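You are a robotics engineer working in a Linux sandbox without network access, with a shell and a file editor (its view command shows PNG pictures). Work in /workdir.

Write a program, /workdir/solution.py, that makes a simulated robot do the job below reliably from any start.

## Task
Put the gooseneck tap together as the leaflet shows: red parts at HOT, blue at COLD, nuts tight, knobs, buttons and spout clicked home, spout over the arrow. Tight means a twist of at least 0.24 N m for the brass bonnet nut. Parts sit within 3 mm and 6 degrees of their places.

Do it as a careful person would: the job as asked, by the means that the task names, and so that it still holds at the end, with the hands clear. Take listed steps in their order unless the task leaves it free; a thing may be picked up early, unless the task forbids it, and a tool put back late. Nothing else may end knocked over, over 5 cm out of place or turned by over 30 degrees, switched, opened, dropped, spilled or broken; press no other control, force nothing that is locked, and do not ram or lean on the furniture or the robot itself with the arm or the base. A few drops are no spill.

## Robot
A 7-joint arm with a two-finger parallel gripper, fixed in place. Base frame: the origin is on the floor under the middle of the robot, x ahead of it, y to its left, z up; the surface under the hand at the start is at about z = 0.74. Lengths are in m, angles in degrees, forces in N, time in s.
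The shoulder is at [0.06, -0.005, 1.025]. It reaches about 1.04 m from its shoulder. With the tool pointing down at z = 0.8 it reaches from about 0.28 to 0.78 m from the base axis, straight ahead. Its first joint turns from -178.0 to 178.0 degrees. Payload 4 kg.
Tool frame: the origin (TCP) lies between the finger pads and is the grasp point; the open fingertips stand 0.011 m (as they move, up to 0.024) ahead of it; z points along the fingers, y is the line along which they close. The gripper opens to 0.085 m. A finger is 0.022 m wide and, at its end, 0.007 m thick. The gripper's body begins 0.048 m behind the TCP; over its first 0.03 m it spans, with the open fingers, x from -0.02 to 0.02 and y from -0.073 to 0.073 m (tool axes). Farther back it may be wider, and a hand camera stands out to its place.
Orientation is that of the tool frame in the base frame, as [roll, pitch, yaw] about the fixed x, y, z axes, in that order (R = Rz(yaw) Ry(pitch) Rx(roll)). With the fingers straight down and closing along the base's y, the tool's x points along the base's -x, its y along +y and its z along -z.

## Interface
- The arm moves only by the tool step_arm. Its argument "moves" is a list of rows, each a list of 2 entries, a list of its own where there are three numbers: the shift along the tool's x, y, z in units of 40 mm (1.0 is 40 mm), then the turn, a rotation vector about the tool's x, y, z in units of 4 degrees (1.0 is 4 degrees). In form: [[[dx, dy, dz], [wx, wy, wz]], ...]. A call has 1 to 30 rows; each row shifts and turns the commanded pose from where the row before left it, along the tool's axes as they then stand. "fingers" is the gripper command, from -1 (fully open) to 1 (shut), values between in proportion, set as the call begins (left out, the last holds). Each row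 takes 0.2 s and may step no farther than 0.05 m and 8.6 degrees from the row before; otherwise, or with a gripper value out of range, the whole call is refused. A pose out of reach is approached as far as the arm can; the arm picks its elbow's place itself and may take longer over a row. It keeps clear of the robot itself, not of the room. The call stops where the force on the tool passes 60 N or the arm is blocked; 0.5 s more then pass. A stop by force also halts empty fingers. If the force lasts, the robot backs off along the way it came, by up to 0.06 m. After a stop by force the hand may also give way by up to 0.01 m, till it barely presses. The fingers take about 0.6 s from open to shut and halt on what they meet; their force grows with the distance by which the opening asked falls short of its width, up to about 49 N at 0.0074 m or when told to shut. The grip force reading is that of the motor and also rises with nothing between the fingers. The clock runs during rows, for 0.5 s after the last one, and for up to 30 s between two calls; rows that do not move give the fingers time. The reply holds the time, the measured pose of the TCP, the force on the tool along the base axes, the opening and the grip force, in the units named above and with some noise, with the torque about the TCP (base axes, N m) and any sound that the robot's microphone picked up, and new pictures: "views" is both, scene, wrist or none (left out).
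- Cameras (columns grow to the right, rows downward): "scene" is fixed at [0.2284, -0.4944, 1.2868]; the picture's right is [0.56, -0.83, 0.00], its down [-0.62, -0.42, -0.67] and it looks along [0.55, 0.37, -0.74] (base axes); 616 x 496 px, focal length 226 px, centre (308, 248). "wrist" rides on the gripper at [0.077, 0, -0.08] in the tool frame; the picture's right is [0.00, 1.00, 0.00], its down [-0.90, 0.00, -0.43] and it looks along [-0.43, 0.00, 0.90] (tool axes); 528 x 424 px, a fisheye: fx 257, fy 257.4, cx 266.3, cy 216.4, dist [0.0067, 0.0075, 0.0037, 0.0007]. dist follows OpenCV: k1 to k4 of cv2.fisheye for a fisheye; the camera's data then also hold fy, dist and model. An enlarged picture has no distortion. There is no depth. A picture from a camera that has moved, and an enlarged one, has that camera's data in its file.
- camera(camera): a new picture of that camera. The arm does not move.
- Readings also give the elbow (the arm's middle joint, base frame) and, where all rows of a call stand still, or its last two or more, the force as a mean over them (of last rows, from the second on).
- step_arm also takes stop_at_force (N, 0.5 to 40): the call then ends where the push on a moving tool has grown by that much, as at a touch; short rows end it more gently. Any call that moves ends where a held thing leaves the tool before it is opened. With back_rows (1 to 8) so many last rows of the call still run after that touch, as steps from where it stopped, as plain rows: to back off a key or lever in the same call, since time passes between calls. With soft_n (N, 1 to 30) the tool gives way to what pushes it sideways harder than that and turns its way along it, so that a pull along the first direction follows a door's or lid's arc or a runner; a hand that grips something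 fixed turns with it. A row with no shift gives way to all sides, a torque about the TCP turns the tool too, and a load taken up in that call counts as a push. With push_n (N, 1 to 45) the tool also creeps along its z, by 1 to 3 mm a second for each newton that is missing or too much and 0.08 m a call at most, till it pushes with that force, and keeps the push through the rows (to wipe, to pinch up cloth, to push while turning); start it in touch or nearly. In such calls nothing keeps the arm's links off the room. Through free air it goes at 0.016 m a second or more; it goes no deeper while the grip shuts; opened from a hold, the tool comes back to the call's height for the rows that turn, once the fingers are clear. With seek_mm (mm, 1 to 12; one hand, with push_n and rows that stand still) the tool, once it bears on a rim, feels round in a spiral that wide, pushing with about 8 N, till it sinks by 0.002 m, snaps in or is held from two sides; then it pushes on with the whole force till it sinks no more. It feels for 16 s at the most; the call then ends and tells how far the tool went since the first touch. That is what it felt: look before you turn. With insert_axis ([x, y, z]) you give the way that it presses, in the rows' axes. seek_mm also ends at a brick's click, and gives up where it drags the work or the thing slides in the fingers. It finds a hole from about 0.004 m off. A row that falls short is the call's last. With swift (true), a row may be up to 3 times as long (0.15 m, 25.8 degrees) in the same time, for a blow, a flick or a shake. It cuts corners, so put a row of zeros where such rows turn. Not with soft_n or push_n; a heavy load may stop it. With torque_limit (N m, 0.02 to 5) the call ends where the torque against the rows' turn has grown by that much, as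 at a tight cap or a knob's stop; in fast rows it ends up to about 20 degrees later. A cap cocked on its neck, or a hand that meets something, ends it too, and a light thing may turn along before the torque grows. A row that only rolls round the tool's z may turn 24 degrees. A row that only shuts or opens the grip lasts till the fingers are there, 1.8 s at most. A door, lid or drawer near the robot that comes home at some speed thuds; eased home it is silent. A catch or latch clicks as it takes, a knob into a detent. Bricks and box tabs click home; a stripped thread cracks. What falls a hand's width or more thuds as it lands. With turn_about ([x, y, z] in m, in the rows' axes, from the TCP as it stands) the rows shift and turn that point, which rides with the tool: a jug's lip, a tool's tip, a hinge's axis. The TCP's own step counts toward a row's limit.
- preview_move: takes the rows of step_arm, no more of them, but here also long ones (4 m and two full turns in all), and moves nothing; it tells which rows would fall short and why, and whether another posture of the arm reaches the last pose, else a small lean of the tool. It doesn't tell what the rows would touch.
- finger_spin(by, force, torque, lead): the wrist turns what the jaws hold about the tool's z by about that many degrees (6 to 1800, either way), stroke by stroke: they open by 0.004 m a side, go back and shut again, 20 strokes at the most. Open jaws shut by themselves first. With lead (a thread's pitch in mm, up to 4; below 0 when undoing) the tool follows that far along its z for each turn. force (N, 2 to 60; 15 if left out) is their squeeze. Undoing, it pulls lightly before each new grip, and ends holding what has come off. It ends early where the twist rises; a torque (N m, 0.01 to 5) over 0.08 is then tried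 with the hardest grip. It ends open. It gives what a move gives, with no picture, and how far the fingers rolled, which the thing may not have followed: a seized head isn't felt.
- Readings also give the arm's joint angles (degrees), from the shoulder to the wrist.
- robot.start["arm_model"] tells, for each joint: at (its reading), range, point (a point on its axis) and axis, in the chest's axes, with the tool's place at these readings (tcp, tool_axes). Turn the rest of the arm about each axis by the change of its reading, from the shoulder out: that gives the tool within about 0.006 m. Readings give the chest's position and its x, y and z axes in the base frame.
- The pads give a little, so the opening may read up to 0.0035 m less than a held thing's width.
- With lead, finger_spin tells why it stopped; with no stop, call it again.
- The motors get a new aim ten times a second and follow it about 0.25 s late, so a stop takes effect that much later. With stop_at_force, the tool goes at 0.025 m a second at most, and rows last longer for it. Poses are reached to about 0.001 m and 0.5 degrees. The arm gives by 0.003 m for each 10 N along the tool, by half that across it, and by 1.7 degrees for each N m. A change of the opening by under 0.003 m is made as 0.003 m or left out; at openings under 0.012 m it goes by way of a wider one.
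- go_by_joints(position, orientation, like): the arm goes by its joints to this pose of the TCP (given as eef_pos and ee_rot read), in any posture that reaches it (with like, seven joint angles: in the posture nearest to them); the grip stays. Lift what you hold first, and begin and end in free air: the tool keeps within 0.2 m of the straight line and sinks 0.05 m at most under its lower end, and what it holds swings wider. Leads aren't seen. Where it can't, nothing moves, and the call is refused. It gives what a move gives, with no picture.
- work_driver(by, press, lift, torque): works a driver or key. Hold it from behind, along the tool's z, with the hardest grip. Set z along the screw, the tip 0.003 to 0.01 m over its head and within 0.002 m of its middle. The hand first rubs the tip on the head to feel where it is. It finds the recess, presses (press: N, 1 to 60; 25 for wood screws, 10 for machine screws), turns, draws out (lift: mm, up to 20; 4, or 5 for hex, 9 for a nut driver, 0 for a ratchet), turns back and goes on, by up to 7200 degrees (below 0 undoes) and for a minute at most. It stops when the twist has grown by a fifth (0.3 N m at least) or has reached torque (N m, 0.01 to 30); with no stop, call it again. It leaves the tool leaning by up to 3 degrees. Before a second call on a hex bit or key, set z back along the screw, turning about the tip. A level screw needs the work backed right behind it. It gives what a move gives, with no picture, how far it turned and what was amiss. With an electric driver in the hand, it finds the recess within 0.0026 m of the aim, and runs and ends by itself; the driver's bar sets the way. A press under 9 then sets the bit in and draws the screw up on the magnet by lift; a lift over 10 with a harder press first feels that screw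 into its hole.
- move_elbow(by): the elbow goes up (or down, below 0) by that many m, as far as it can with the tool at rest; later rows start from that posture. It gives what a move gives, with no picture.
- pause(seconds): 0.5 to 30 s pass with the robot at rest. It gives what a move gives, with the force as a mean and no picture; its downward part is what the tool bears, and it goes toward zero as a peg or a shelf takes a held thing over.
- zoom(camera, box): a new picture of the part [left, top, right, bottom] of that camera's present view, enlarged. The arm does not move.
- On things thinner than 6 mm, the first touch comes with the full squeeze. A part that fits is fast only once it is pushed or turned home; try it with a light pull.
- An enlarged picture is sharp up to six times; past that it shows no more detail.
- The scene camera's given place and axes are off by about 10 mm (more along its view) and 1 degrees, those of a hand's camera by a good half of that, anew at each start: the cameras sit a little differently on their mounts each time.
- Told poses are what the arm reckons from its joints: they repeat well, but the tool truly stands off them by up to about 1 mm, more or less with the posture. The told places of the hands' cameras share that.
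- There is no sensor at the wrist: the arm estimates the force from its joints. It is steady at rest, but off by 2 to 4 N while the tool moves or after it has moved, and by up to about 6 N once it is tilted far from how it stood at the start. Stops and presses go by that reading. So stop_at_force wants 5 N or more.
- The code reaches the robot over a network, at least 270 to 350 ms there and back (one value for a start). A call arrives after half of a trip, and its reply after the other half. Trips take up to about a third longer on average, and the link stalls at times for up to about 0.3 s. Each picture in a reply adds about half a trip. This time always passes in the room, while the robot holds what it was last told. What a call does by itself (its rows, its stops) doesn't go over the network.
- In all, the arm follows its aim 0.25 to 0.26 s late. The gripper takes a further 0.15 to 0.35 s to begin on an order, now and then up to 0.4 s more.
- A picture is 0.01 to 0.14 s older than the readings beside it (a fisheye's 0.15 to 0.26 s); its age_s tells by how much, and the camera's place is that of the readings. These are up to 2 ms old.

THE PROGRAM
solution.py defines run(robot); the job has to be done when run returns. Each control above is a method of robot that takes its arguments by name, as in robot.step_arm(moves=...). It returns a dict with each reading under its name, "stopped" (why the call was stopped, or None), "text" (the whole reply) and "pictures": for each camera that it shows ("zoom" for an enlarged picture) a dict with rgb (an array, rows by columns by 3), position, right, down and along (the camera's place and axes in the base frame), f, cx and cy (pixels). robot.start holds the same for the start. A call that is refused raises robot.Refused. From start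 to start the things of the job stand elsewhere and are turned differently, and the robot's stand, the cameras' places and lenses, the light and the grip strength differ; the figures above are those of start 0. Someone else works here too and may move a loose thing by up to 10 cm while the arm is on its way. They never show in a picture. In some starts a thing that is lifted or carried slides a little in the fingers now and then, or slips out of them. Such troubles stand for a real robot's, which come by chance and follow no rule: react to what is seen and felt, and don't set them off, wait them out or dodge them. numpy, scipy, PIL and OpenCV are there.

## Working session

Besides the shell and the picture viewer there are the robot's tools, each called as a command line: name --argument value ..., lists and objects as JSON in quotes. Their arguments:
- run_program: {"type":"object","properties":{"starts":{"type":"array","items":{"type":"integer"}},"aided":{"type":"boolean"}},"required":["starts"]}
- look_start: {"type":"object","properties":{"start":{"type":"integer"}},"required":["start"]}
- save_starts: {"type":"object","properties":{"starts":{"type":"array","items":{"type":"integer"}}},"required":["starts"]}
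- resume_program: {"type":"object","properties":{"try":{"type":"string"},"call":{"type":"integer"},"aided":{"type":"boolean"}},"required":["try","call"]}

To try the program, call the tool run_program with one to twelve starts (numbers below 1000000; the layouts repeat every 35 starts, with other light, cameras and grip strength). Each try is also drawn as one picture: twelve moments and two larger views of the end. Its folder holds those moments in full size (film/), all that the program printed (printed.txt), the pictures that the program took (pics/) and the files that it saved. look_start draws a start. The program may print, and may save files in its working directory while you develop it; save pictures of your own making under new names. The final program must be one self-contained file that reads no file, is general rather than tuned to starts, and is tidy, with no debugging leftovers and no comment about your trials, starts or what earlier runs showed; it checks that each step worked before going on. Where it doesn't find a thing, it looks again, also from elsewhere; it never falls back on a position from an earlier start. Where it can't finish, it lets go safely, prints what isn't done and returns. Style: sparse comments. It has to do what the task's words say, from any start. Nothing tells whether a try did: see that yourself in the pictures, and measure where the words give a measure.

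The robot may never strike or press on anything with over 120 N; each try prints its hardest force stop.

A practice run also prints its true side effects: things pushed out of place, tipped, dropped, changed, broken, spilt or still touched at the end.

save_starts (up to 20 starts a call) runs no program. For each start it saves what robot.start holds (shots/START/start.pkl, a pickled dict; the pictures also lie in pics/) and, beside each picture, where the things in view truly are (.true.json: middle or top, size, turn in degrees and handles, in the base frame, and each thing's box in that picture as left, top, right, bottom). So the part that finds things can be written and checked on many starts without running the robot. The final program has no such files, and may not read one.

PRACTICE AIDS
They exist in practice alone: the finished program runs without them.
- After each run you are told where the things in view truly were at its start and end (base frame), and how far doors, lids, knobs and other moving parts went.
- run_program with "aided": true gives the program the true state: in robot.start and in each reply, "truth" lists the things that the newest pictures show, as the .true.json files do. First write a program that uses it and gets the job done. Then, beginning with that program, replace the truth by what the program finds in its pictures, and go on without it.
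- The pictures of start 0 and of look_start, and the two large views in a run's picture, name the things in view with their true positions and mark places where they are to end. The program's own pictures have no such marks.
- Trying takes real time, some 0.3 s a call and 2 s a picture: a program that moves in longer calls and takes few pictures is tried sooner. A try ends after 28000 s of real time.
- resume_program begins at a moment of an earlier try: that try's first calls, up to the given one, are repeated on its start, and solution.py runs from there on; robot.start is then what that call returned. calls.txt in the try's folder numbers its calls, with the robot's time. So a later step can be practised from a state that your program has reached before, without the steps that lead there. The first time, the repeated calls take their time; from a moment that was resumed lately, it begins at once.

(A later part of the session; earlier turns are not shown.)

```bash
cd /workdir; cat src/e_scene.py src/f_plan.py
```

```text
# ---------------------------------------------------------------- what stands where

TABLE = 0.74
PLATE = 50 * MM
SPACING = 101.5 * MM
SIDES = ('red', 'blue')
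STEPS = [(kind, side) for kind in ('cartridge', 'nut', 'knob', 'button') for side in SIDES]
STEPS += [('collar', None), ('spout', None)]
COLOURED = ('cartridge', 'button')
# What a spot of some colour can be; on the fixtures, tan and the rest are not told apart.
KINDS = dict(red=COLOURED, blue=COLOURED, tan=('nut', 'spout'), other=('knob', 'collar', 'spout'),
             unclear=('nut', 'knob', 'collar', 'spout'))


def colour_of(kind, side):
    return side if kind in COLOURED else None


def block(pose, *ranges):
    """Points on the faces of a box, given by its three ranges in mm."""
    ticks = [np.linspace(a, b, int((b - a) / 7) + 2) for a, b in ranges]
    points = np.stack(np.meshgrid(*ticks), -1).reshape(-1, 3)
    return pose(points[(points[..., None] == np.array(ranges)).any((1, 2))] * MM)


def standing(kind):
    return [] if kind == 'spout' else [np.eye(3), DOWN]


def lying(kind):
    """The attitudes in which a part can lie on a flat top."""
    if kind == 'spout':
        downs = [np.array([0.0, side, 0.06]) for side in (-1, 1)]
    else:
        corners = SHAPES[kind][0][1].corners
        hull = ConvexHull(np.vstack([corners, corners * (-1, 1)]))
        lengths = np.linalg.norm(np.diff(hull.points[hull.simplices], axis=1)[:, 0], axis=1)
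        downs = [np.array([r, 0, h]) for r, h, _ in hull.equations[lengths > 5 * MM] if r > 0.8]
    return [turn(yaw * Z) @ swing(down, -Z) for down in downs for yaw in range(0, 360, 6)]


def leaning(kind):
    """Attitudes that cover the ways in which a part can lean on something."""
    def ring(tilt, step):
        count = round(360 * np.sin(np.radians(tilt)) / step)
        return [turn(turn(yaw * Z) @ X * tilt) for yaw in np.arange(count) * 360 / count]

    if kind == 'spout':
        return [tilt @ flat for tilt in ring(18, 18) + ring(36, 22) for flat in lying(kind)[::2]]
    return [R for tilt in range(15, 180, 15) for R in ring(tilt, 15)]


def along_sight(view, point):
    """The doubt about a part whose support is not known."""
    return doubt((1.5, 1.5, 8), (5, 5, 5), swing(Z, view.ray(point)))


def blobs(view, mask, level):
    """The patches of a mask that are about as large as a part, as (patch, place)."""
    count, labels, stats, middles = cv2.connectedComponentsWithStats(mask.astype(np.uint8))
    for i in range(1, count):
        place = view.on_plane(middles[i], Z * (level + 0.015))
        size = np.sqrt(stats[i, cv2.CC_STAT_AREA]) * view.grain(place)
        if 12 * MM < size < 0.12 and view.grain(place) < 2.6 * MM:
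            yield labels == i, place


class Scene:
    """The body with what is fitted on it, the fixtures round it and the loose parts."""

    def __init__(self, arm):
        self.arm = arm
        self.table = TABLE
        self.body = self.stand = None
        self.stacks, self.loose, self.fixtures, self.views = {}, [], [], []

    def things(self, but=()):
        return [thing for things in (*self.stacks.values(), self.loose) for thing in things
                if thing not in but]

    def round_about(self, point, but=()):
        return [thing for thing in (*self.things(but), self.stand)
                if apart(thing.middle, point) < 0.2]

    def obstacles(self, but=()):
        return np.vstack(self.fixtures + [thing.skin() for thing in self.things(but)])

    def missing(self):
        wanted = Counter((kind, colour_of(kind, side)) for kind, side in STEPS)
        return wanted - Counter((thing.kind, thing.colour) for thing in self.things())

    @staticmethod
    def tubes(body):
        return [Thing(kind, body @ Pose(Y * SPACING * side))
                for kind, side in (('seat', -1), ('socket', 0), ('seat', 1))]

    def survey(self):
        """Finds the body, the fixtures and the parts; tries other directions if need be."""
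        arm = self.arm
        first = [View(picture, (arm.tool, arm.opening))
                 for picture in arm.robot.start['pictures'].values()]
        guess = max((find_fixture([view], BOARD, TABLE + 0.03, 6 * MM) for view in first),
                    key=itemgetter(0))[1]
        for ahead in (bearing(guess.p - SHOULDER), 0, 40, -40):
            try:
                arm.go(Pose(arm.tool.p * (1, 1, 0) + 1.1 * Z, arm.tool.R), opening=OPEN)
                return self.survey_toward(ahead)
            except Failed as problem:
                print(f'survey: {problem}')
                trace('PROBLEM', problem)
        raise GivenUp('the tap body was not found')

    def survey_toward(self, ahead):
        arm = self.arm
        arm.unwind(lookout(ahead))
        self.views = []
        for offset in (-28, 28, 0):
            arm.go(lookout(ahead + offset))
            self.views.insert(0, arm.look())
        score, board = find_fixture(self.views, BOARD, TABLE + 0.03)
        if score < 0.6:
            raise Failed('the tap body is not in sight')
        self.calibrate(board + Z * (PLATE - 0.03))
        for view in self.views:
            view.camera = view.hand[0] @ arm.mount
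        self.read_labels(self.views[0])
        self.find_fixtures()
        for view in self.views:
            if self.missing():
                arm.go(view.hand[0])
                self.scan()

    def calibrate(self, body):
        """Finds the body's place and the camera's seat on the hand from views of the tubes."""
        arm, sightings = self.arm, []
        given, rough = arm.mount, body

        def model(v):
            return (given @ Pose(v[:3] * 5 * MM, turn(v[3:6] * 0.7)),
                    Pose(rough.p + v[6:9] * (0.03, 0.03, 0.002), turn(v[9] * 5 * Z) @ rough.R))

        def misfit(v):
            mount, body = model(v)
            tubes = self.tubes(body)
            seen = [((tool @ mount).local(tubes[i].top), ray) for tool, i, ray in sightings]
            return np.concatenate([v, *[np.cross(a, b) / (0.3 * MM) for a, b in seen]])

        for twist, roll in ((None, None), (-70, 0), (0, -20), (0, 20), (70, 0)):
            if twist is not None:
                R = from_polar(0, bearing(body.p - SHOULDER), 0, twist, roll).R
                arm.go(Pose(body.p + 0.032 * Z - 0.15 * R[:, 2], R))
            view = arm.zoom(self.tubes(body), 25 * MM)
            shift = view.match(self.tubes(body), span=25 * MM, cell=MM)[1]
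            for i, tube in enumerate(self.tubes(body + shift)):
                score, motion = view.locate([tube], (), 8 * MM)
                if score > 0.4:
                    sightings.append((arm.tool, i, unit(view.camera.local(motion(tube.top)))))
            fitted = least_squares(misfit, np.zeros(10), loss='soft_l1', f_scale=2)
            arm.mount, body = model(fitted.x)
        trace('calibrated', fitted.x[:6] * np.repeat([5, 0.7], 3), body.p, bearing(body.R[:, 0]), 'res', (0.3 * np.linalg.norm(fitted.fun[10:].reshape(-1, 3), axis=1)).round(1))
        if np.sum(np.linalg.norm(fitted.fun[10:].reshape(-1, 3), axis=1) < 4) < 9:
            arm.mount = given
            raise Failed('the tubes of the body were not made out')
        self.body, self.table = body, body.p[2] - PLATE

    def read_labels(self, view):
        """HOT is printed on red and COLD on blue."""
        masks = colours(view)
        left, socket, right = self.tubes(self.body)
        redness = [view.sample(masks['red'] - masks['blue'],
                               block(seat.pose, (36, 52), (-25, 25), (-20, -20))[None]).mean()
                   for seat in (left, right)]
        if redness[0] * redness[1] >= 0:
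            raise Failed('HOT and COLD could not be told apart')
        hot, cold = (left, right) if redness[0] > 0 else (right, left)
        self.stacks = {'red': [hot], 'blue': [cold], None: [socket]}

    def find_fixtures(self):
        body = self.body + Z * -PLATE
        self.fixtures = [block(body, (-28, 28), (-130, 130), (30, 50)),
                         block(body, (-40, 60), (-150, 150), (0, 30)),
                         block(body, (-5, 25), (-172, 172), (0, 4))]
        score, rack = find_fixture(self.views, RACK, self.table + 0.02)
        if score > 0.6:
            self.fixtures.append(block(rack, (-28, 28), (-68, 68), (-20, 0)))
        score, leaflet = find_fixture(self.views, LEAFLET, self.table)
        if score > 0.6:
            self.fixtures.append(block(leaflet @ Pose(R=turn(-19 * Y)),
                                       (-7, 0), (-215, 215), (0, 290)))
        self.stand = None
        self.find_stand(self.views)

    def find_stand(self, views):
        """Looks for the spout's stand, which is kept as the last of the fixtures."""
        others = self.fixtures[:-1] if self.stand else self.fixtures
        score, top = find_fixture(views, STAND, self.table + 0.03, taken=others)
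        trace('stand', score, top.p)
        if score > 0.6 or not self.stand:
            self.stand = Thing('stand', top + Z * -0.03)
            self.fixtures = [*others, block(top, (-28, 28), (-28, 28), (-30, 0))]

    def scan(self, sought=None):
        """Brings the list of loose parts up to date; a sought kind is tried in every attitude."""
        view = self.arm.look()
        masks = colours(view)
        for part in list(self.loose):
            if view.covers(part.skin()).all() and part.kind != 'spout':
                bare = masks['other'][view.cover([part.skin()], 0)].mean() < 0.07
                if bare and not self.revisit(part, 15 * MM):
                    self.loose.remove(part)
        if ('spout', None) in self.missing():
            if sought == 'spout':
                self.find_stand([view])
            self.check_stand()
        tried = []
        while self.missing():
            spots = [(colour, place) for colour, place in self.strays(view, masks, sought)
                     if all(apart(place, other) > 12 * MM for other in tried)
                     and any(kind in KINDS[colour] and shade in (None, colour)
                             for kind, shade in self.missing())]
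            if not spots:
                break
            colour, place = min(spots, key=lambda spot: (spot[0] == 'unclear', view.grain(spot[1])))
            tried.append(place)
            self.identify(colour, place, sought)

    def strays(self, view, masks, on_fixtures):
        """Spots that nothing known explains, as (colour, place)."""
        def colour(blob, names, fallback):
            return next((name for name in names if masks[name][blob].mean() > 0.15), fallback)

        def closed(mask):
            return cv2.morphologyEx(mask.astype(np.uint8), cv2.MORPH_CLOSE, np.ones((5, 5))) > 0

        tool, opening = view.hand
        clouds = [block(tool, *box.T / MM) for box in hand_boxes(opening)[:8]]
        clouds += [at(solid.skin()) for thing in self.things() for at, solid in thing.pieces()]
        known, fixed = view.cover(clouds, 2), view.cover(self.fixtures, 2)
        free = ~known & ~fixed
        for blob, place in blobs(view, closed(masks['other']) & free, self.table):
            rim = (cv2.dilate(blob.astype(np.uint8), np.ones((15, 15))) > blob) & free
            if masks['table'][rim].sum() > 0.7 * rim.sum():
                yield colour(blob, ('red', 'blue', 'tan'), 'other'), place
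        for earlier in self.views if on_fixtures else ():
            if np.linalg.norm(earlier.camera.p - view.camera.p) < 0.01:
                changed = closed(view.changes(earlier, self.table + 0.04) & ~known)
                for blob, place in blobs(view, changed & (masks['other'] > 0), self.table + 0.03):
                    if (blob & fixed).any():
                        yield colour(blob, SIDES, 'unclear'), place

    def settled(self, part, view, supports):
        """The part, slid along the line of sight till its lowest point rests on some top."""
        skin, ray = part.skin(), view.ray(part.middle)
        lowest = skin[:, 2].min()
        foot = skin[skin[:, 2] < lowest + MM].mean(0)
        level = self.table
        for points in supports:
            top = points[:, 2].max()
            x, y, _ = foot + ray * (top - lowest) / ray[2]
            edge = cv2.convexHull(points[:, :2].astype(np.float32))
            if level < top < self.table + 0.06 and cv2.pointPolygonTest(edge, (x, y), False) > 0:
                level = top
        return part.moved(Pose(ray * (level - lowest) / ray[2]))

    def identify(self, colour, place, sought):
        """Takes a close look at a spot, and lists the part that lies there."""
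        kinds = [kind for kind in KINDS[colour] if (kind == 'spout') == (sought == 'spout')]
        span, cell = (0.08, 2.5 * MM) if sought == 'spout' else (0.022, 0.8 * MM)
        view = self.arm.zoom([Thing('collar', Pose(place - 0.015 * Z))], 2 * span - 0.02)
        others, found = self.round_about(place), [(0, None)]

        def best(kind, attitudes, errors=RESTING):
            rough = []
            for R in attitudes:
                part = Thing(kind, Pose(R=R), colour_of(kind, colour))
                part = part.moved(Pose(place - part.skin().mean(0)))
                part = self.settled(part, view, () if kind == 'spout' else self.fixtures)
                score, shift = view.match([part], (), span, cell)
                rough.append((score, part.moved(Pose(shift))))
            rough.sort(key=itemgetter(0), reverse=True)
            likely = [self.settled(part, view, self.fixtures) for _, part in rough[:100]]
            likely.sort(key=lambda part: part.cuts(others))
            return view.best_of(likely[:6 + len(rough) // 20], others, span / 6, errors, cell, 1)

        def doubtful():
            return max(score for score, _ in found) < (0.85 if sought else 0.62)

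        for attitudes in standing, lying:
            for kind in filter(attitudes, kinds) if doubtful() else ():
                score, part = best(kind, attitudes(kind))
                trace('identify', colour, place, attitudes.__name__, part, score)
                surplus = (kind, part.colour) not in self.missing()
                found.append((score - 0.1 * surplus, self.settled(part, view, self.fixtures)))
        if doubtful() and sought in kinds:
            errors = along_sight(view, place)
            score, part = best(sought, leaning(sought), errors)
            trace('    leaning', part, score, angle(part.pose.axis, Z))
            for step in 8, 4:
                nearby = [part.turned(rotation) for rotation in product((-step, 0, step), repeat=3)]
                score, part = view.best_of(nearby, others, span / 4, errors, cell)
                trace('    leaning', part, score, angle(part.pose.axis, Z))
            part = self.settled(part, view, self.fixtures)
            part.doubt = errors
            found.append((score - 0.07, part))
        score, part = max(found, key=itemgetter(0))
        if score > 0.48 and not part.cuts(others):
            trace('  listed', part, score, part.middle, angle(part.pose.axis, Z), _truth(part))
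            self.enter(part)

    def enter(self, part):
        """Lists a part; if there are too many now, the nearest of its like has been moved."""
        if all(np.linalg.norm(other.middle - part.middle) > 15 * MM for other in self.loose):
            twins = [other for other in self.loose if str(other) == str(part)]
            if (part.kind, part.colour) in self.missing():
                self.loose.append(part)
            elif twins:
                self.loose.remove(min(twins, key=lambda other: apart(other.middle, part.middle)))
                self.loose.append(part)

    def check_stand(self):
        foot = Pose(self.stand.pose(Z * 3 * MM), self.body.R)
        guesses = [Thing('spout', foot @ Pose(R=turn(yaw * Z))) for yaw in range(0, 360, 6)]
        if self.arm.view(self.arm.wide).covers(guesses[0].skin()).mean() > 0.6:
            view = self.arm.zoom(guesses[:1], 0.03)
            score, part = view.best_of(guesses, [self.stand], 0.022, WOBBLY)
            trace('spout', score, part.pose.p, bearing(part.pose.R[:, 0]), angle(part.pose.axis, Z))
            if score > 0.5:
                part.doubt = STEADY
                self.loose.append(part)

    def revisit(self, part, span):
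        """Measures a loose part anew; False if it is not seen there."""
        view = self.arm.zoom([part], span + 4 * MM)
        others = self.round_about(part.middle, [part])
        score, seen = view.best_of([part], others, span, part.doubt)
        if abs(part.pose.axis[2]) > 0.99 and part.kind != 'spout':
            rival, flipped = view.best_of([part.turned(180 * X)], others, span, part.doubt)
            trace('   flipped?', rival) if rival > score - 0.1 else 0
            score, seen = (rival, flipped) if rival > score + 0.03 else (score, seen)
        trace('revisit', part, score, (seen.middle - part.middle) / MM, _truth(seen))
        if score > 0.45:
            part.pose = seen.pose
        return score > 0.45

    def free_spots(self):
        """Bare places on the table between the robot and the body, with the room round them."""
        spots = self.body([(x, y, -PLATE) for x in np.arange(0.12, 0.27, 0.035)
                           for y in np.arange(-0.28, 0.29, 0.04)])
        ring = spots[:, None] + Turned.circle(0.08, 0, 0.03)
        bare = np.max([view.sample(colours(view)['table'], ring) for view in self.views], 0)
        gaps = cKDTree(self.obstacles()[:, :2]).query(spots[:, :2])[0]
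        good = bare.mean(1) > 0.85
        return list(zip(spots[good], gaps[good]))


# ---------------------------------------------------------------- keeping clear

BLOCKED = 50
CORNERS = np.indices((2, 2, 2)).reshape(3, -1).T


class Room:
    """The space that the things on the table leave for the hand and what it holds."""

    def __init__(self, points, table, held=None):
        self.points, self.table = points, table
        self.load = held and held.skin()[::3]
        self.tree = held and cKDTree(points)

    def gaps(self, tool, opening):
        """How near each box of the hand, and the load, come to anything."""
        boxes, local = hand_boxes(opening), tool.local(self.points)
        local = local[(abs(local - (0.02, 0, -0.15)) < (0.115, 0.12, 0.21)).all(1)]
        beyond = np.maximum(boxes[:, :1] - local, local - boxes[:, 1:]).clip(0)
        gaps = np.sqrt((beyond ** 2).sum(-1).min(1, initial=1))
        heights = tool(boxes[:, CORNERS, range(3)])[..., 2].min(1) - self.table
        gaps[4:] = np.minimum(gaps, heights)[4:]
        if not self.tree:
            return gaps
        load = tool(self.load)
        nearest = self.tree.query(load, distance_upper_bound=0.05)[0].min()
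        return np.r_[gaps, min(nearest, load[:, 2].min() - self.table)]

    def crowding(self, tools, opening):
        gaps = np.min([self.gaps(within_reach(tool), opening) for tool in tools], axis=0)
        return (np.sum((1 - gaps / 0.03).clip(0) ** 2) + 5 * (1 - gaps.min() / 0.008).clip(0)
                + BLOCKED * (gaps.min() < 1.5 * MM))

    def way_out(self, tool, opening):
        """Back along the fingers or straight up, whichever leaves more room."""
        return Z if self.tree else min((-tool.axis, Z), key=lambda way: sum(
            self.crowding([tool + way * d], opening) for d in np.arange(0.02, 0.17, 0.025)))


def strain(tool):
    """Upright, untwisted poses with elbow and wrist well bent are the cheapest."""
    return (angle(tool.axis, -Z) / 12 + (to_polar(tool)[3] / 120) ** 2
            + max(0, 1 - wrist_bend(tool) / 15)
            + max(0, np.linalg.norm(wrist_of(tool)) - 0.705) / 0.008)


# ---------------------------------------------------------------- grasps

# In mm: the width between the pads, the stretch of the axis where the part is that wide,
# and how far over its foot the pads have to stay for it to be fitted.
GRIPS = dict(cartridge=(9, 28, 50, 27), nut=(36, 1, 13, 3), knob=(46, 8, 25, 8),
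             button=(24, 7, 13, 7), collar=(50, 2, 8, 3), spout=(19, 81, 101, 50))
LYING = dict(cartridge=82, nut=90, knob=90, button=90, collar=104)
LEANS = range(-35, 61, 5)
SLACK = 20 * MM

# With a tilt, the part is first set down on the table with its axis at that tilt.
Grasp = namedtuple('Grasp', 'width opening tilt')


def width_of(part):
    return GRIPS[part.kind][0] * MM


def bite(part, R, floors, fitting):
    """Lays the pads well on the part, over floors given as (up, height over its lowest point).

    Gives the tool pose and a cost that grows as the pads cover less of the part.
    """
    width, low, high, floor = np.multiply(GRIPS[part.kind], MM)
    tip, skin = fingertip(width), part.skin()
    waist = part.pose(Z * np.linspace(low, high, 8)[:, None])
    x, z = np.mgrid[-12:12.1:1, -8:36:0.5].reshape(2, -1) * MM
    places = waist.mean(0) - np.outer(x, R[:, 0]) - np.outer(z, R[:, 2])
    ends = np.array([(a, b * (width / 2 + 0.018), tip) for a in (-0.011, 0.011) for b in (-1, 1)])
    floors = [(up, (skin @ up).min() + height) for up, height in floors]
    if fitting or part.kind == 'cartridge':
        floors.append((part.pose.axis, part.pose.p @ part.pose.axis + floor))
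    clear = np.all([places @ up + (ends @ R.T @ up).min() >= level for up, level in floors], 0)
    across, _, deep = ((waist - waist.mean(0)) @ R).T
    inside = np.minimum(0.011 - abs(across + x[:, None]), tip - deep - z[:, None])
    worth = (inside / 0.004).clip(0, 1).mean(1) * clear - 2 * np.hypot(3 * x, z)
    best = worth.argmax()
    return Pose(places[best], R), 12 * max(0, 0.45 - worth[best]) + BLOCKED * (worth[best] < 0.1)


def fitting_grasps(part):
    """Grasps with which the part can be taken straight to its place."""
    if part.kind == 'spout':
        ways = [(attitude(side * off, -lean), abs(lean - 47) / 6 + 5 * (off < 55))
                for side in (-1, 1) for off in range(0, 111, 10) for lean in (40, 47, 54)]
    else:
        ways = [(attitude(heading, lean), abs(lean) / 30 + (lean < 0))
                for heading in range(0, 360, 10) for lean in LEANS if lean <= 45]
    for R, extra in ways:
        R = part.pose.R @ R
        if R[2, 2] < -0.47 and abs(R[2, 1]) < 0.3:
            tool, cost = bite(part, R, [(Z, 2.5 * MM)], True)
            yield tool, cost + extra, width_of(part), None


def turning_grasps(part):
    """Grasps across its axis with which a part can be set down in a better way."""
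    axis, flat = part.pose.axis, LYING[part.kind]
    headings = range(0, 360, 15) if abs(axis[2]) > 0.97 else bearing(axis) + np.array([0, 180])
    for heading, lean in product(headings, LEANS):
        R = attitude(heading, lean)
        for tilt in (0, flat, -flat):
            wanted = lean_for(R.T @ axis, tilt)
            later = np.clip(wanted, LEANS[0], LEANS[-1])
            if abs(wanted - later) < 12 and not (part.upright and tilt):
                floors = [(Z, 2 * MM), (R @ attitude(0, later)[2], -MM if tilt else 2 * MM)]
                tool, cost = bite(part, R, floors, False)
                cost += abs(wanted - later) / 3 + abs(later) / 12 + (18 if tilt else 5)
                yield tool, cost, width_of(part), tilt


def over_floor(point, R, width, floor):
    """The tool with its fingertips just past a point, but no lower than a floor."""
    tool = Pose(point - R[:, 2] * (fingertip(width) - 8 * MM), R)
    tips = tool([(x, 0, fingertip(width)) for x in (-0.011, 0.011)])
    return tool + Z * max(0, floor - tips[:, 2].min())


def endwise_grasps(part):
    """Grasps by the flat ends, to take a part away from something that it lies against."""
    axis, floor = part.pose.axis, part.skin()[:, 2].min() + 2 * MM
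    for side, lean in product((-90, 90), range(-30, 31, 10)) if abs(axis[2]) < 0.5 else ():
        R = attitude(bearing(axis) + side, lean)
        yield over_floor(part.middle, R, part.height, floor), 32, part.height, 90


def tube_grasps(spout):
    """Grasps anywhere along a fallen spout, to lay it down in the open."""
    centre, width = spout.skin().mean(0), width_of(spout)
    riser = [spout.pose @ Pose(Z * height) for height in (0.055, 0.07, 0.085, 0.1)]
    for at in riser + [at for at, _ in spout.pieces()[2:]] if not spout.upright else ():
        point = at(Z * 7 * MM)
        for side, lean in product((0, 180), range(-30, 31, 15)) if abs(at.axis[2]) < 0.7 else ():
            tool = over_floor(point, attitude(bearing(at.axis) + side, lean), width, point[2] - 7 * MM)
            yield tool, 16 + 60 * apart(point, centre) + abs(lean) / 15, width, 90


def grasps(part):
    kinds = [tube_grasps] if part.kind == 'spout' else [turning_grasps, endwise_grasps]
    for kind in fitting_grasps, *kinds:
        for tool, cost, width, tilt in kind(part):
            yield tool, cost, Grasp(width, width + SLACK, tilt)
            yield tool, cost + 3, Grasp(width, width + SLACK / 2, tilt)


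def lean_for(axis, tilt):
    """The lean of the tool that gives this tilt to an axis fixed in the tool frame."""
    return wrap(np.degrees(np.arctan2(axis[0], -axis[2])) - tilt) if abs(axis[1]) < 0.7 else 0
```

```bash
cd /workdir; cat src/g_job.py
```

```text
# ---------------------------------------------------------------- the job

# Height of each part's foot over the plate, in mm: when set on, and when home.
HEIGHTS = dict(cartridge=(2, 2), nut=(18, 12), knob=(30.5, 29.3), button=(55.5, 55), collar=(0, 0),
               spout=(4, 4))
NUT_TORQUE = 0.42
ATTEMPTS = 20


class Job:
    def __init__(self, robot):
        self.arm = Arm(robot)
        self.scene = Scene(self.arm)
        self.spurned, self.lost_at = [], None
        self.clicks_before = self.wound = 0

    def room(self, but=(), held=None, also=np.zeros((0, 3))):
        points = np.vstack([self.scene.obstacles(but), also])
        return Room(points, self.scene.table, held or self.arm.held)

    def cheapest(self, options, crowding):
        """The best of some (tool pose, cost, note); poses like one that failed cost more."""
        def aversion(tool):
            return 8 * sum(np.linalg.norm(tool.p - other.p) < 0.08
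                           and np.linalg.norm(turn_of(tool.R @ other.R.T)) < 25
                           for other in self.spurned)

        best = None, BLOCKED, None
        rated = [(tool, cost + strain(tool) + aversion(tool), note)
                 for tool, cost, note in options if cost < BLOCKED and reachable(tool)]
        for tool, cost, note in sorted(rated, key=lambda option: option[1]):
            if cost < best[1]:
                best = min(best, (tool, cost + crowding(tool, note), note),
                           key=lambda option: option[1])
        return best

    def travel(self, goal, opening=None):
        """Goes to the goal by the lowest way that is free."""
        arm, start, room = self.arm, self.arm.aim, self.room()
        width = max(arm.opening, opening or 0)
        ways = [(start, room.way_out(start, arm.opening)), (goal, room.way_out(goal, width))]
        lowest = 0.03 if apart(start.p, goal.p) < 0.05 else 0.08
        if self.scene.missing() and not arm.held:
            lowest = 0.24 if ('spout', None) in self.scene.missing() else 0.11
        lowest = max(self.scene.table + lowest, min(start.p[2], goal.p[2], 1.1))
        margin = 35 * MM if arm.held and arm.held.kind == 'spout' else 15 * MM
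        for level in np.arange(lowest, 1.13, 0.02):
            up, over = (tool + way * max(level - tool.p[2], 0) / way[2] for tool, way in ways)
            if all(room.gaps(within_reach(tool), width).min() > margin
                   for tool in between(up, over, 0.02)):
                break
        try:
            if up.p[2] > start.p[2]:
                arm.go(up, rest=0)
            arm.go(over, goal, opening=opening)
        except Dropped:
            raise
        except Failed:
            self.spurned.append(goal)
            raise

    def straighten_arm(self):
        """Brings the arm back to its plain posture if it has got into an awkward one."""
        arm = self.arm
        _, _, elbow, _, forearm, wrist, roll = arm.reply['joint angles']
        odd = wrist < 10 or abs(forearm) > 80 or abs(elbow) > 60 or abs(roll) > 150
        if arm.stuck or odd and not arm.held:
            trace('unwinding', arm.reply['joint angles'])
            way = self.room().way_out(arm.aim, arm.opening)
            clear = arm.aim + way * 0.08
            arm.follow([within_reach(pose) for pose in (
                *between(arm.aim, clear, 0.03),
                *between(clear, clear + Z * max(1.05 - clear.p[2], 0), 0.03))])
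            arm.unwind(lookout(bearing(arm.tool.p - SHOULDER)))

    def overlook(self, point, distance):
        """A tool pose with the camera over a point."""
        room, ahead = self.room(), bearing(point - SHOULDER)
        attitudes = [turn(turn(ahead * Z) @ Y * -lean) @ attitude(ahead + twist)
                     for twist in range(-90, 91, 15) for lean in range(0, 41, 10)]
        tool, _, _ = self.cheapest([(Pose(point - R @ [0.02, 0, distance], R), 0, None)
                                    for R in attitudes], lambda tool, _: room.crowding([tool], OPEN))
        return tool or lookout(ahead)

    def search_poses(self):
        scene = self.scene
        if self.lost_at is not None:
            point, self.lost_at = np.r_[self.lost_at[:2], scene.table], None
            yield self.overlook(point, 0.3 if ('spout', None) in scene.missing() else 0.2)
        yield from (view.hand[0] for view in scene.views)
        for x, y in ((0, 0), (-0.1, 0.2), (-0.1, -0.2), (0.15, 0.25), (0.15, -0.25)):
            yield self.overlook(scene.body([x, y, -PLATE]), 0.25)
        yield from (lookout(bearing(scene.body.p - SHOULDER) + offset) for offset in (50, -50))

    def find(self, kind, colour):
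        """The loose parts of that kind; if one is missing, the table is searched."""
        scene = self.scene
        poses = self.search_poses()
        while True:
            parts = [part for part in scene.loose if (part.kind, part.colour) == (kind, colour)]
            tool = next(poses, None) if self.lost_at is not None or not parts else None
            if not tool:
                break
            self.travel(tool, OPEN)
            scene.scan(kind)
        if not parts:
            raise GivenUp(f'no {Thing(kind, Pose(), colour)} was found')
        return parts

    def seat(self, kind, side, home=False):
        """The pose of a part on the body."""
        return self.scene.stacks[side][0].pose + Z * HEIGHTS[kind][home] * MM

    def plan_fit(self, held, side, but=()):
        """The best way to put a held part on its stack: (tool pose, cost, (part pose, hover))."""
        stack, seat = self.scene.stacks[side], self.seat(held.kind, side)
        lift = Z * (max(thing.top[2] for thing in stack) + 8 * MM - seat.p[2])
        room, opening = self.room([*stack, *but], held), width_of(held) + 14 * MM
        options = []
        for yaw in range(-180, 180, 10):
            pose = seat @ Pose(R=turn(yaw * Z))
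            tool = pose @ held.pose.inverse() + lift
            if held.kind == 'spout':
                cost, aside = abs(yaw) / 40 + BLOCKED * (abs(yaw) > 100), Z * 0.022
            else:
                cost, aside = 0, unit(tool.R[:, 0] * (1, 1, 0)) * -0.045
            options.append((tool, cost, (pose, tool + aside)))
        return self.cheapest(options, lambda tool, note: room.crowding(
            [tool + (Z * 0.008 - lift), note[1], (tool + -lift) @ Pose(Z * -0.04)], opening))

    def plan_grasp(self, part, side):
        """The best way to take a part up: (tool pose, cost, grasp)."""
        arch = part.pose(SKINS[part.kind][SKINS[part.kind][:, 0] > 0.03])
        rooms, fits = (self.room([part]), self.room([part], also=arch)), {}

        def crowding(tool, grasp):
            approach = [tool @ Pose(Z * -back) for back in (0, 0.025, 0.05, 0.08)]
            cost = rooms[grasp.tilt is None].crowding(approach, grasp.opening)
            if cost > BLOCKED or grasp.tilt is not None:
                return cost
            held = part.moved(tool.inverse())
            key = tuple(held.pose.R[:, 0 if part.kind == 'spout' else 2].round(2))
            if key not in fits:
                fits[key] = self.plan_fit(held, side, [part])[1]
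            return cost + fits[key] * (0.5 if fits[key] < BLOCKED else 1)

        return self.cheapest(grasps(part), crowding)

    def pick(self, kind, side):
        """Takes a part up; gives the tilt at which it has to be set down first, if any."""
        arm, scene = self.arm, self.scene
        plans = [(*self.plan_grasp(part, side), part)
                 for part in self.find(kind, colour_of(kind, side))]
        tool, cost, grasp, part = min(plans, key=lambda plan: plan[1])
        if not tool:
            scene.loose.remove(part)
            self.lost_at, self.spurned = part.middle, []
            raise Failed(f'there is no room to take the {part}')
        trace('pick', part, part.middle, angle(part.pose.axis, Z), 'cost', cost, to_polar(tool)[3:].round(0), grasp.opening / MM, grasp.tilt)
        planned, grip = part.at(part.pose), part.pose.inverse() @ tool

        def check_unmoved():
            if (np.linalg.norm(part.middle - planned.middle) > 12 * MM
                    or angle(part.pose.axis, planned.pose.axis) > 12):
                raise Failed(f'the {part} is not as it was')

        self.travel(tool @ Pose(Z * -0.06), grasp.opening)
        scene.scan()
        if part in scene.loose and not scene.revisit(part, 15 * MM):
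            scene.loose.remove(part)
        if part not in scene.loose:
            self.lost_at = part.middle if (kind, part.colour) in scene.missing() else None
            raise Failed(f'the {part} is no longer there')
        check_unmoved()
        try:
            arm.go(part.pose @ grip @ Pose(Z * -0.05), rest=0)
            if arm.feel(part.pose @ grip, 9, 5 * MM):
                raise Failed('the fingers met something')
            scene.revisit(part, 5 * MM)
            check_unmoved()
            if np.linalg.norm((part.pose @ grip).p - arm.tool.p) > MM:
                arm.go(part.pose @ grip)
            arm.fingers(0)
            trace('gripped', arm.opening / MM, arm.reply['joint angles'])
            if abs(arm.opening - grasp.width + MM) > 3 * MM:
                raise Failed(f'the fingers did not close on the {part}')
            arm.held = part.moved(arm.tool.inverse())
            arm.held.doubt = part.doubt
            scene.loose.remove(part)
            arm.back_off(Z * (0.07 if kind == 'spout' else 0.04))
        except Dropped:
            raise
        except Failed:
            self.spurned.append(tool)
            if arm.held:
                arm.feel(part.pose @ grip)
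                arm.held = None
                scene.loose.append(part)
            arm.fingers(grasp.opening)
            arm.back_off(arm.aim.axis * -0.06)
            raise
        return grasp.tilt

    def measure_held(self, others=()):
        """Finds how the part sits in the fingers now, for it may have slid down or swung."""
        arm = self.arm
        tool, part = arm.tool, arm.held.moved(arm.tool)
        view = arm.zoom([part, *others], 25 * MM if part.kind == 'spout' else 10 * MM)
        across = tool.R[:, 1]
        level = unit(np.cross(across, Z))
        vague = 1 if arm.held.doubt is RESTING and part.kind != 'spout' else 3
        errors = doubt((0.7 * vague, 0.7, 3), (0.3 * vague, 3, 0.3 * vague),
                       np.column_stack([level, across, np.cross(level, across)]))
        errors[3:, :3] = np.cross(np.radians(errors[3:, 3:]), part.middle - tool.p)
        score, seen = view.best_of([part], others, 4 * MM, errors)
        if score < 0.6:
            guesses = [part.at((part.pose + Z * -slide).turned(turn(across * swung), tool.p))
                       for swung in range(-35, 36, 5) for slide in (0, 0.008, 0.016, 0.024)]
            rival, slid = view.best_of(guesses, others, 6 * MM, errors)
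            trace('   wide', score, rival)
            score, seen = (rival, slid) if rival > score + 0.04 else (score, seen)
        trace('held', part, score, tool.R.T @ (seen.middle - part.middle) / MM, tool.R.T @ turn_of(seen.pose.R @ part.pose.R.T), _truth(seen))
        if score > 0.4:
            arm.held = seen.moved(tool.inverse())
        return view

    def let_go(self):
        arm = self.arm
        arm.held = None
        arm.fingers(arm.opening + 14 * MM)
        arm.back_off(arm.aim.axis * -0.06)

    def set_down(self, tilt):
        """Puts the held part on a free spot, at that tilt, so that it is easy to take up again."""
        arm, scene, room = self.arm, self.scene, self.room()
        empty, opening = Room(room.points, scene.table), arm.opening + 14 * MM

        def best_lean():
            if arm.held.kind == 'spout':
                return min(LEANS, key=lambda lean: np.ptp(arm.held.skin() @ attitude(0, lean)[2]))
            return np.clip(lean_for(arm.held.pose.axis, tilt), LEANS[0] - 3, LEANS[-1] + 3)

        def placed(spot, heading, lean):
            R = attitude(heading, lean)
            skin = arm.held.skin() @ R.T
            return Pose(spot - np.r_[skin.mean(0)[:2], skin[:, 2].min()], R)

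        def retake(tool):
            part = arm.held.moved(tool)
            if abs(part.pose.axis[2]) > 0.8:
                return Pose(part.top, attitude(bearing(part.top - SHOULDER)))
            return Pose(tool.p, attitude(bearing(-part.pose.axis), 50)) @ Pose(Z * -0.04)

        options, leans = [], ((best_lean(), 0), (0, 25))
        for (spot, gap), heading, (lean, cost) in product(scene.free_spots(), range(0, 360, 20), leans):
            tool = placed(spot, heading, lean)
            options.append((tool, cost + 8 * max(0, 1 - gap / 0.13) + 3 * apart(spot, arm.tool.p)
                            + (strain(retake(tool)) / 2 if reachable(retake(tool)) else 15),
                            (spot, heading, cost)))
        tool, cost, note = self.cheapest(options, lambda tool, _: (
            room.crowding([tool + Z * 0.008, tool @ Pose(Z * -0.06)], opening)
            + min(empty.crowding([retake(tool)], opening), 15)))
        if not tool:
            raise GivenUp('there is no free spot on the table')
        trace('set down', arm.held, note, 'cost', cost, to_polar(tool)[3:].round(0), to_polar(retake(tool))[3:].round(0))
        self.travel(tool + Z * 0.03)
        self.measure_held()
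        self.spurned.append(tool)
        spot, heading, makeshift = note
        tool = placed(spot, heading, 0 if makeshift else best_lean())
        arm.go(tool + Z * 0.015)
        arm.feel(tool + Z * -2 * MM)
        self.lost_at = arm.tool(arm.held.skin()).mean(0)
        self.let_go()

    def insert(self, side):
        """Brings the held part to its place and lets go of it; it may also drop into place."""
        arm = self.arm
        if arm.held.kind == 'spout':
            self.measure_held()
        above, cost, note = self.plan_fit(arm.held, side)
        if not above:
            raise Failed(f'there is no room to fit the {arm.held}')
        seat, hover = note
        trace('insert', arm.held, 'cost', cost, to_polar(above)[3:].round(0), 'yaw', wrap(bearing(seat.R[:, 0]) - bearing(self.scene.body.R[:, 0])))
        placed, self.clicks_before, self.wound = arm.held.at(seat), arm.clicks, 0
        try:
            self.travel(hover)
            self.lower(self.scene.stacks[side], seat, above)
        except Dropped:
            trace('DROPPED', apart(arm.tool.p, above.p))
            if apart(arm.tool.p, above.p) > 0.03:
                raise
        self.scene.stacks[side].append(placed)
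        self.let_go()

    def lower(self, stack, seat, above):
        """Lines the held part up with the stack by sight, and feels it down to its seat."""
        arm = self.arm
        lift = Z * (above(arm.held.pose.p)[2] - seat.p[2])
        view, part = self.measure_held(stack), arm.held
        score, motion = view.locate(stack, [part.moved(arm.tool)], 3 * MM)
        trace('target', score, (motion(seat.p) - seat.p) / MM, arm.reply['joint angles'])
        tool = (motion @ seat if score > 0.35 else seat) @ part.pose.inverse()
        trace('', *_inject(self, tool))
        if np.linalg.norm(turn_of(tool.R @ above.R.T)) > 8:
            raise Failed(f'the {part} has swung in the fingers')
        arm.go(tool + lift, step=0.015)
        arm.feel(tool + Z * -10 * MM)
        trace('inserted', (arm.tool.p - tool.p) / MM)
        if arm.tool.p[2] - tool.p[2] > 2 * MM:
            arm.seek()
            trace('sought', (arm.tool.p - tool.p) / MM, arm.reply['text'].splitlines()[-1][:60], arm.reply['wrist_force'])
        if arm.tool.p[2] - tool.p[2] > 3 * MM:
            arm.back_off(Z * (tool.p[2] - arm.aim.p[2]) + lift)
            raise Failed(f'the {part} did not go in')

    def sight(self, side, enough):
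        """Whether the top part of a stack is seen on it; the spout's turn is brought up to date."""
        *below, part = self.scene.stacks[side]
        spout = part.kind == 'spout'
        guesses = [part.turned(yaw * Z) for yaw in (range(-24, 25, 4) if spout else [0])]
        view = self.arm.zoom([part], 12 * MM)
        score, seen = view.best_of(guesses, below, 4 * MM, WOBBLY if spout else RESTING)
        off = np.linalg.norm(seen.middle - part.middle)
        trace('sight', part, score, (seen.middle - part.middle) / MM, turn_of(seen.pose.R @ self.scene.body.R.T).round(1), _truth(seen))
        if score < enough or off > (8 if spout else 3.5) * MM:
            return False
        part.pose = Pose(part.pose.p, turn(bearing(seen.pose.R[:, 0]) * Z))
        return True

    def confirm(self, side):
        stack = self.scene.stacks[side]
        if not self.sight(side, 0.68):
            self.travel(self.overlook(stack[-1].top, 0.05 + stack[-1].height), OPEN)
            if not self.sight(side, 0.6):
                part = stack.pop()
                self.lost_at = part.middle
                raise Failed(f'the {part} is not in its place')

    def over(self, side, point, reach, opening, headings=range(0, 360, 10)):
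        """The best tool pose that points down at a point of a stack from that far."""
        room = self.room(self.scene.stacks[side])
        attitudes = [(attitude(heading, lean), lean) for heading in headings for lean in (0, 4)]
        tool, _, _ = self.cheapest(
            [(Pose(point - R[:, 2] * reach, R), lean, None) for R, lean in attitudes],
            lambda tool, _: room.crowding([tool, tool + Z * 0.04], opening))
        if not tool:
            raise Failed('there is no room over the body')
        return tool

    def tighten(self, side):
        arm, nut = self.arm, self.scene.stacks[side][-1]
        opening, tight = width_of(nut) + SLACK, False
        tool = self.over(side, nut.pose.p, 3 * MM + fingertip(width_of(nut)), opening)
        self.travel(tool + Z * 0.03, opening)
        if arm.feel(tool, 9, 5 * MM):
            arm.back_off(Z * 0.04)
            raise Failed('the fingers met something')
        for _ in range(4):
            if not tight:
                degrees, tight = arm.spin(1800, NUT_TORQUE)
                self.wound += degrees
                trace('spin', (arm.tool.p - tool.p) / MM, degrees)
        bound = tight and self.wound < 900
        if bound:
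            self.wound = max(0, self.wound - abs(arm.spin(-720, 2 * NUT_TORQUE)[0]))
            arm.fingers(opening)
        arm.back_off(Z * 0.06)
        if bound or not tight:
            raise Failed('the nut binds on its thread' if bound else 'the nut does not get tight')
        nut.pose = self.seat('nut', side, home=True)

    @property
    def clicked(self):
        return self.arm.clicks > self.clicks_before

    def force(self, tool, home):
        """Presses a part home from a touch near that pose, or pulls it out, harder and harder."""
        arm = self.arm
        idle = np.array(arm.reply['wrist_force'])
        if home:
            arm.feel(tool + Z * -4 * MM)
        start = arm.aim.p[2]
        while self.clicked != home and abs(arm.aim.p[2] - start) < 0.05:
            force = arm.reply['wrist_force'] - idle
            stride = (4 if abs(force[2]) < 40 else 2) * (-1 if home else 1)
            goal = arm.aim + np.r_[force[:2] * 0.1, stride] * MM
            if abs(force[2]) > 52 or not arm.follow(between(arm.aim, goal, 2.5 * MM)):
                break
        trace('pressed' if home else 'pulled', self.clicked, (arm.tool.p - tool.p) / MM, 'deep', (start - arm.aim.p[2]) / MM, np.array(arm.reply['wrist_force']) - idle)
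        arm.follow(between(arm.aim, Pose(arm.tool.p, tool.R) + Z * MM, 6 * MM), rest=1)

    def click_in(self, side):
        arm, part = self.arm, self.scene.stacks[side][-1]
        if not self.clicked:
            opening = 22 * MM if part.kind == 'knob' else 0
            tool = self.over(side, part.top, fingertip(opening), opening)
            self.travel(tool + Z * 0.03, opening)
            arm.go(tool + Z * 5 * MM)
            self.force(tool, home=True)
            arm.back_off(Z * 0.04)
        if not self.clicked:
            raise Failed(f'the {part} did not click home')
        part.pose = self.seat(part.kind, side, home=True)

    def click_spout(self):
        """Takes the spout by the top of its riser, turns it over the arrow and presses it home."""
        arm, spout, opening = self.arm, self.scene.stacks[None][-1], 45 * MM

        def hover():
            tool = self.over(None, spout.pose(Z * 0.132), 0, opening, [bearing(-spout.pose.R[:, 0])])
            self.travel(tool + Z * 0.075, opening)
            return tool

        self.straighten_arm()
        for _ in range(5):
            hover()
            self.confirm(None)
            skew = wrap(bearing(self.scene.body.R[:, 0]) - bearing(spout.pose.R[:, 0]))
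            if self.clicked and abs(skew) < 2.5:
                return
            tool = hover()
            try:
                if arm.feel(tool, 9, 5 * MM):
                    raise Failed('the fingers met something')
                arm.fingers(0)
                if self.clicked:
                    self.force(tool, home=False)
                    arm.feel(tool)
                if self.clicked:
                    raise GivenUp('the spout has clicked in beside the arrow')
                motion = Pose().turned(turn(skew * Z), spout.pose.p)
                tool, spout.pose = motion @ tool, motion @ spout.pose
                arm.go(tool)
                if abs(skew) < 3:
                    self.force(tool, home=True)
            finally:
                arm.fingers(opening)
                arm.back_off(Z * 0.075)
        raise Failed('the spout is not home over the arrow')

    def fit(self, kind, side):
        """Does one step of the leaflet, and tries again whatever part of it fails."""
        arm, stack = self.arm, self.scene.stacks[side]
        self.spurned, tilt, misses = [], None, 0
        for _ in range(ATTEMPTS):
            try:
                self.straighten_arm()
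                if stack[-1].kind == kind and misses >= 3 and not self.clicked:
                    self.scene.loose.append(stack.pop())
                if stack[-1].kind != kind:
                    if not arm.held:
                        misses = 0
                        tilt = self.pick(kind, side)
                    if tilt is not None or misses >= 3:
                        self.set_down(tilt or 0)
                        continue
                    self.insert(side)
                    misses = 0
                if kind == 'spout':
                    return self.click_spout()
                self.confirm(side)
                if kind == 'nut':
                    self.tighten(side)
                elif kind in ('knob', 'button'):
                    self.click_in(side)
                return
            except Failed as problem:
                print(f'{kind}: {problem}')
                trace('PROBLEM', problem)
                misses += 1
                if isinstance(problem, Dropped):
                    self.lost_at = arm.tool.p
        raise GivenUp(f'the {kind} could not be fitted')

    def leave(self):
        """Puts down whatever is still held, and takes the hand away."""
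        self.spurned = []
        for attempt in range(5):
            with suppress(Failed, GivenUp):
                if self.arm.held and attempt > 2:
                    self.let_go()
                self.straighten_arm()
                if self.arm.held:
                    self.set_down(0)
                return self.travel(lookout(bearing(self.arm.tool.p - SHOULDER)), OPEN)


def run(robot):
    job, steps = Job(robot), list(STEPS)
    try:
        job.scene.survey()
        while steps:
            job.fit(*steps[0])
            steps.pop(0)
        print('The tap is assembled.')
    except GivenUp as reason:
        left = ', '.join(kind + {'red': ' at HOT', 'blue': ' at COLD', None: ''}[side]
                         for kind, side in steps)
        print(f'Stopped: {reason}. Not done: {left}.')
    if job.scene.fixtures:
        job.leave()
```

```bash
cd /workdir; cat dev/rp.py dev/hook.py dev/x_drop.py dev/v1.py dev/v8.py; grep -n "PROBLEM" runs/023_start16/trace.txt | head -30
```

```text
import sys,pickle,time,glob,json,os; sys.path.insert(0,'.')
REPLAY=True
_src=''.join(open(f).read() for f in sorted(glob.glob('src/[a-z]_*.py')))
if 'def run(' not in _src: _src+='\ndef run(robot): pass\n'
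open('tmp/all.py','w').write(_src+open('dev/hook.py').read())
exec(compile(open('tmp/all.py').read(),'tmp/all.py','exec'))
from mont import mont
class End(BaseException): pass
def thaw(r):
    r=dict(r)
    if r.get('pictures'): r['pictures']={k:{**p,'rgb':cv2.imdecode(p['rgb'],1)} for k,p in r['pictures'].items()}
    return r
class Replay:
    class Refused(Exception): pass
    def __init__(s,d,stop=None):
        first,s.log=pickle.load(open(f'runs/{d}/log.pkl','rb')); s.start=thaw(first); s.i=0; s.stop=stop or len(s.log)
    def __getattr__(s,name):
        def call(**k):
            if s.i>=s.stop or s.log[s.i][0]!=name: raise End(f'{s.i} {name}')
            r=s.log[s.i][2]; s.i+=1
            if isinstance(r,str): raise s.Refused(r)
            return thaw(r)
        return call
def quiet():
    global trace
    trace=lambda *a:None
def draw(v,things,others=(),text=''):
    I=np.ascontiguousarray((255*(v.rgb/255)**0.7).astype(np.uint8)[...,::-1])
    if things:
      P,_=v.outline(things,others)
      for u in v.pixel(P): cv2.circle(I,(int(u[0]*16),int(u[1]*16)),14,(0,255,0),-1,cv2.LINE_AA,4)
    if text: cv2.putText(I,text,(5,22),0,0.7,(0,255,255),2)
    return I
def kind_of(t):
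    n=t['name']
    return next((k for k in ('cartridge','collar','nut','knob','button','spout') if k in n),None), next((c for c in ('red','blue') if c in n),None)
def view_at(rb,arm,c):
    for k in range(c-1,-1,-1):
        r=rb.log[k][2]
        if not isinstance(r,str) and 'opening' in r: arm.note(r); break
    p=thaw(rb.log[c-1][2])['pictures']
    return arm.view(p.get('zoom') or p['wrist'])


# ================= DEV ONLY
import pickle as _pickle, traceback as _tb, time as _time
np.set_printoptions(precision=4, suppress=True, linewidth=200)
_LOG = []
_TRUTH = {}
def _fmt(a):
    if isinstance(a, (float, np.floating)): return f'{a:.3g}' if abs(a) < 1 else f'{a:.1f}'
    if isinstance(a, (list, tuple)): return '[' + ' '.join(_fmt(x) for x in a) + ']'
    return str(a)
def trace(*a):
    if a == ('',): return
    line = f'[{len(_LOG)}] ' + ' '.join(_fmt(x) for x in a)
    if 'REPLAY' in globals(): print(line)
    else:
        with open('trace.txt', 'a') as f: f.write(line + '\n')
def _truth(part):
    c = [t for t in _TRUTH.get('now', []) if part.kind in t['name'] and (part.colour or '') in t['name'] and 'centre' in t and not (part.kind == 'spout' and 'collar' in t['name'])]
    if not c: return ''
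    sk = SKINS[part.kind]; m = part.pose((sk.min(0) + sk.max(0)) / 2)
    t = min(c, key=lambda t: np.linalg.norm(t['centre'] - m))
    yaw = f" yaw {wrap(bearing(part.pose.R[:, 0]) + 90 - t['yaw']):.0f}" if part.kind == 'spout' else ''
    return f"| err {((m - t['centre']) / MM).round(0)} tilt {angle(part.pose.axis, Z):.0f}/{t.get('tilt')}" + yaw
class _Spy:
    def __init__(s, robot):
        s.r = robot; s.start = robot.start; s.Refused = robot.Refused; s.keep(robot.start)
        s.first = s.strip(robot.start)
    def keep(s, r):
        if r.get('truth'): _TRUTH['now'] = r['truth']
    def strip(s, r):
        r = dict(r)
        if r.get('pictures'):
            r['pictures'] = {k: {**p, 'rgb': cv2.imencode('.png', p['rgb'], [cv2.IMWRITE_PNG_COMPRESSION, 1])[1]} for k, p in r['pictures'].items()}
        return r
    def __getattr__(s, name):
        def call(**k):
            try: r = getattr(s.r, name)(**k)
            except s.r.Refused as e:
                _LOG.append((name, k, str(e))); trace('REFUSED', name, str(e)[:200]); raise
            s.keep(r); _LOG.append((name, k, s.strip(r) if 'REPLAY' not in globals() else None))
            if r.get('stopped'): trace('   stopped:', r['stopped'][:90], r.get('eef_pos'), r.get('wrist_force'))
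            for l in r['text'].splitlines():
                if l.startswith('heard') or 'out of reach' in l: trace('   ', l[:150])
            return r
        return call
_run = run
def run(robot):
    spy = _Spy(robot); t = _time.process_time()
    try: _run(spy)
    except Exception:
        if 'REPLAY' in globals(): raise
        print(_tb.format_exc()[-700:]); trace(_tb.format_exc())
    finally:
        if 'REPLAY' not in globals():
            trace('cpu', _time.process_time() - t)
            _pickle.dump((spy.first, _LOG), open('log.pkl', 'wb'))
if '_inject' not in globals():
    def _inject(job, tool): return ()
import random as _random
_rnd = _random.Random()
_dropped = set()
_old_insert = Job.insert
def _insert(self, side):
    arm = self.arm; key = (arm.held.kind, side)
    if key not in _dropped:
        _dropped.add(key)
        if _rnd.random() < (0.8 if arm.held.kind == 'spout' else 0.5):
            above, cost, note = self.plan_fit(arm.held, side)
            mode = _rnd.choice(['lift', 'way', 'way', 'hover'])
            if mode == 'hover':
                self.travel(note[1])
            elif mode == 'way':
                rows = []
                old = arm.follow
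                arm.follow = lambda poses, **k: (rows.extend(poses), setattr(arm, 'aim', poses[-1]), True)[2]
                aim = arm.aim; rec = arm.recentre; arm.recentre = lambda: None
                self.travel(note[1])
                del arm.follow, arm.recentre; arm.aim = aim
                arm.follow(rows[:max(1, int(len(rows) * _rnd.uniform(0.3, 0.95)))])
            trace('INJECT drop', arm.held, mode, arm.tool.p)
            arm.fingers(OPEN)
    return _old_insert(self, side)
Job.insert = _insert
exec(open('dev/rp.py').read())
import sys
d=sys.argv[1]; calls=[int(a) for a in sys.argv[2:]]
first,log=pickle.load(open(f'runs/{d}/log.pkl','rb'))
ims=[]
for c in calls:
    name,k,r=log[c-1]
    r=thaw(r); p=list(r['pictures'].values())[0]
    I=np.ascontiguousarray((255*(p['rgb']/255)**0.7).astype(np.uint8)[...,::-1]); cv2.putText(I,str(c),(5,22),0,0.7,(0,255,255),2)
    ims.append(I)
mont(ims,'tmp/m.png',3)
exec(open('dev/rp.py').read())
_t=trace; quiet()
for d in ('022_start11','022_start19'):
    rb=Replay(d); job=Job(rb); quiet()
    job.scene.survey()
    arm=job.arm; sc=job.scene; trace=_t
    def stop(*a,**k): raise End()
    job.travel=stop
    for kind,lean,tilt in (('nut',55,-90),('button',55,-90),('knob',-30,90),('cartridge',0,-82)):
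        part=Thing(kind,Pose(R=DOWN if kind!='cartridge' else turn(82*Y))); tool=Pose(part.middle,attitude(0,lean))
        arm.held=part.moved(tool.inverse()); arm.opening=width_of(part)
        t=time.time()
        try: job.set_down(tilt)
        except End: print('  t',time.time()-t)
59:[76] PROBLEM the part slipped out of the fingers
80:[112] PROBLEM the part slipped out of the fingers
117:[126] PROBLEM the nut is no longer there
176:[145] PROBLEM there is no room to take the nut
220:[159] PROBLEM there is no room to take the nut
241:[166] PROBLEM there is no room to take the nut
278:[180] PROBLEM the nut is no longer there
321:[195] PROBLEM there is no room to take the nut
371:[210] PROBLEM there is no room to take the nut
420:[225] PROBLEM there is no room to take the nut
441:[232] PROBLEM there is no room to take the nut
484:[247] PROBLEM there is no room to take the nut
524:[261] PROBLEM there is no room to take the nut
545:[268] PROBLEM there is no room to take the nut
566:[275] PROBLEM there is no room to take the nut
587:[282] PROBLEM there is no room to take the nut
636:[297] PROBLEM there is no room to take the nut
695:[316] PROBLEM there is no room to take the nut
702:[319] PROBLEM there is no room to take the nut
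709:[322] PROBLEM there is no room to take the nut
753:[338] PROBLEM there is no room to take the nut
```

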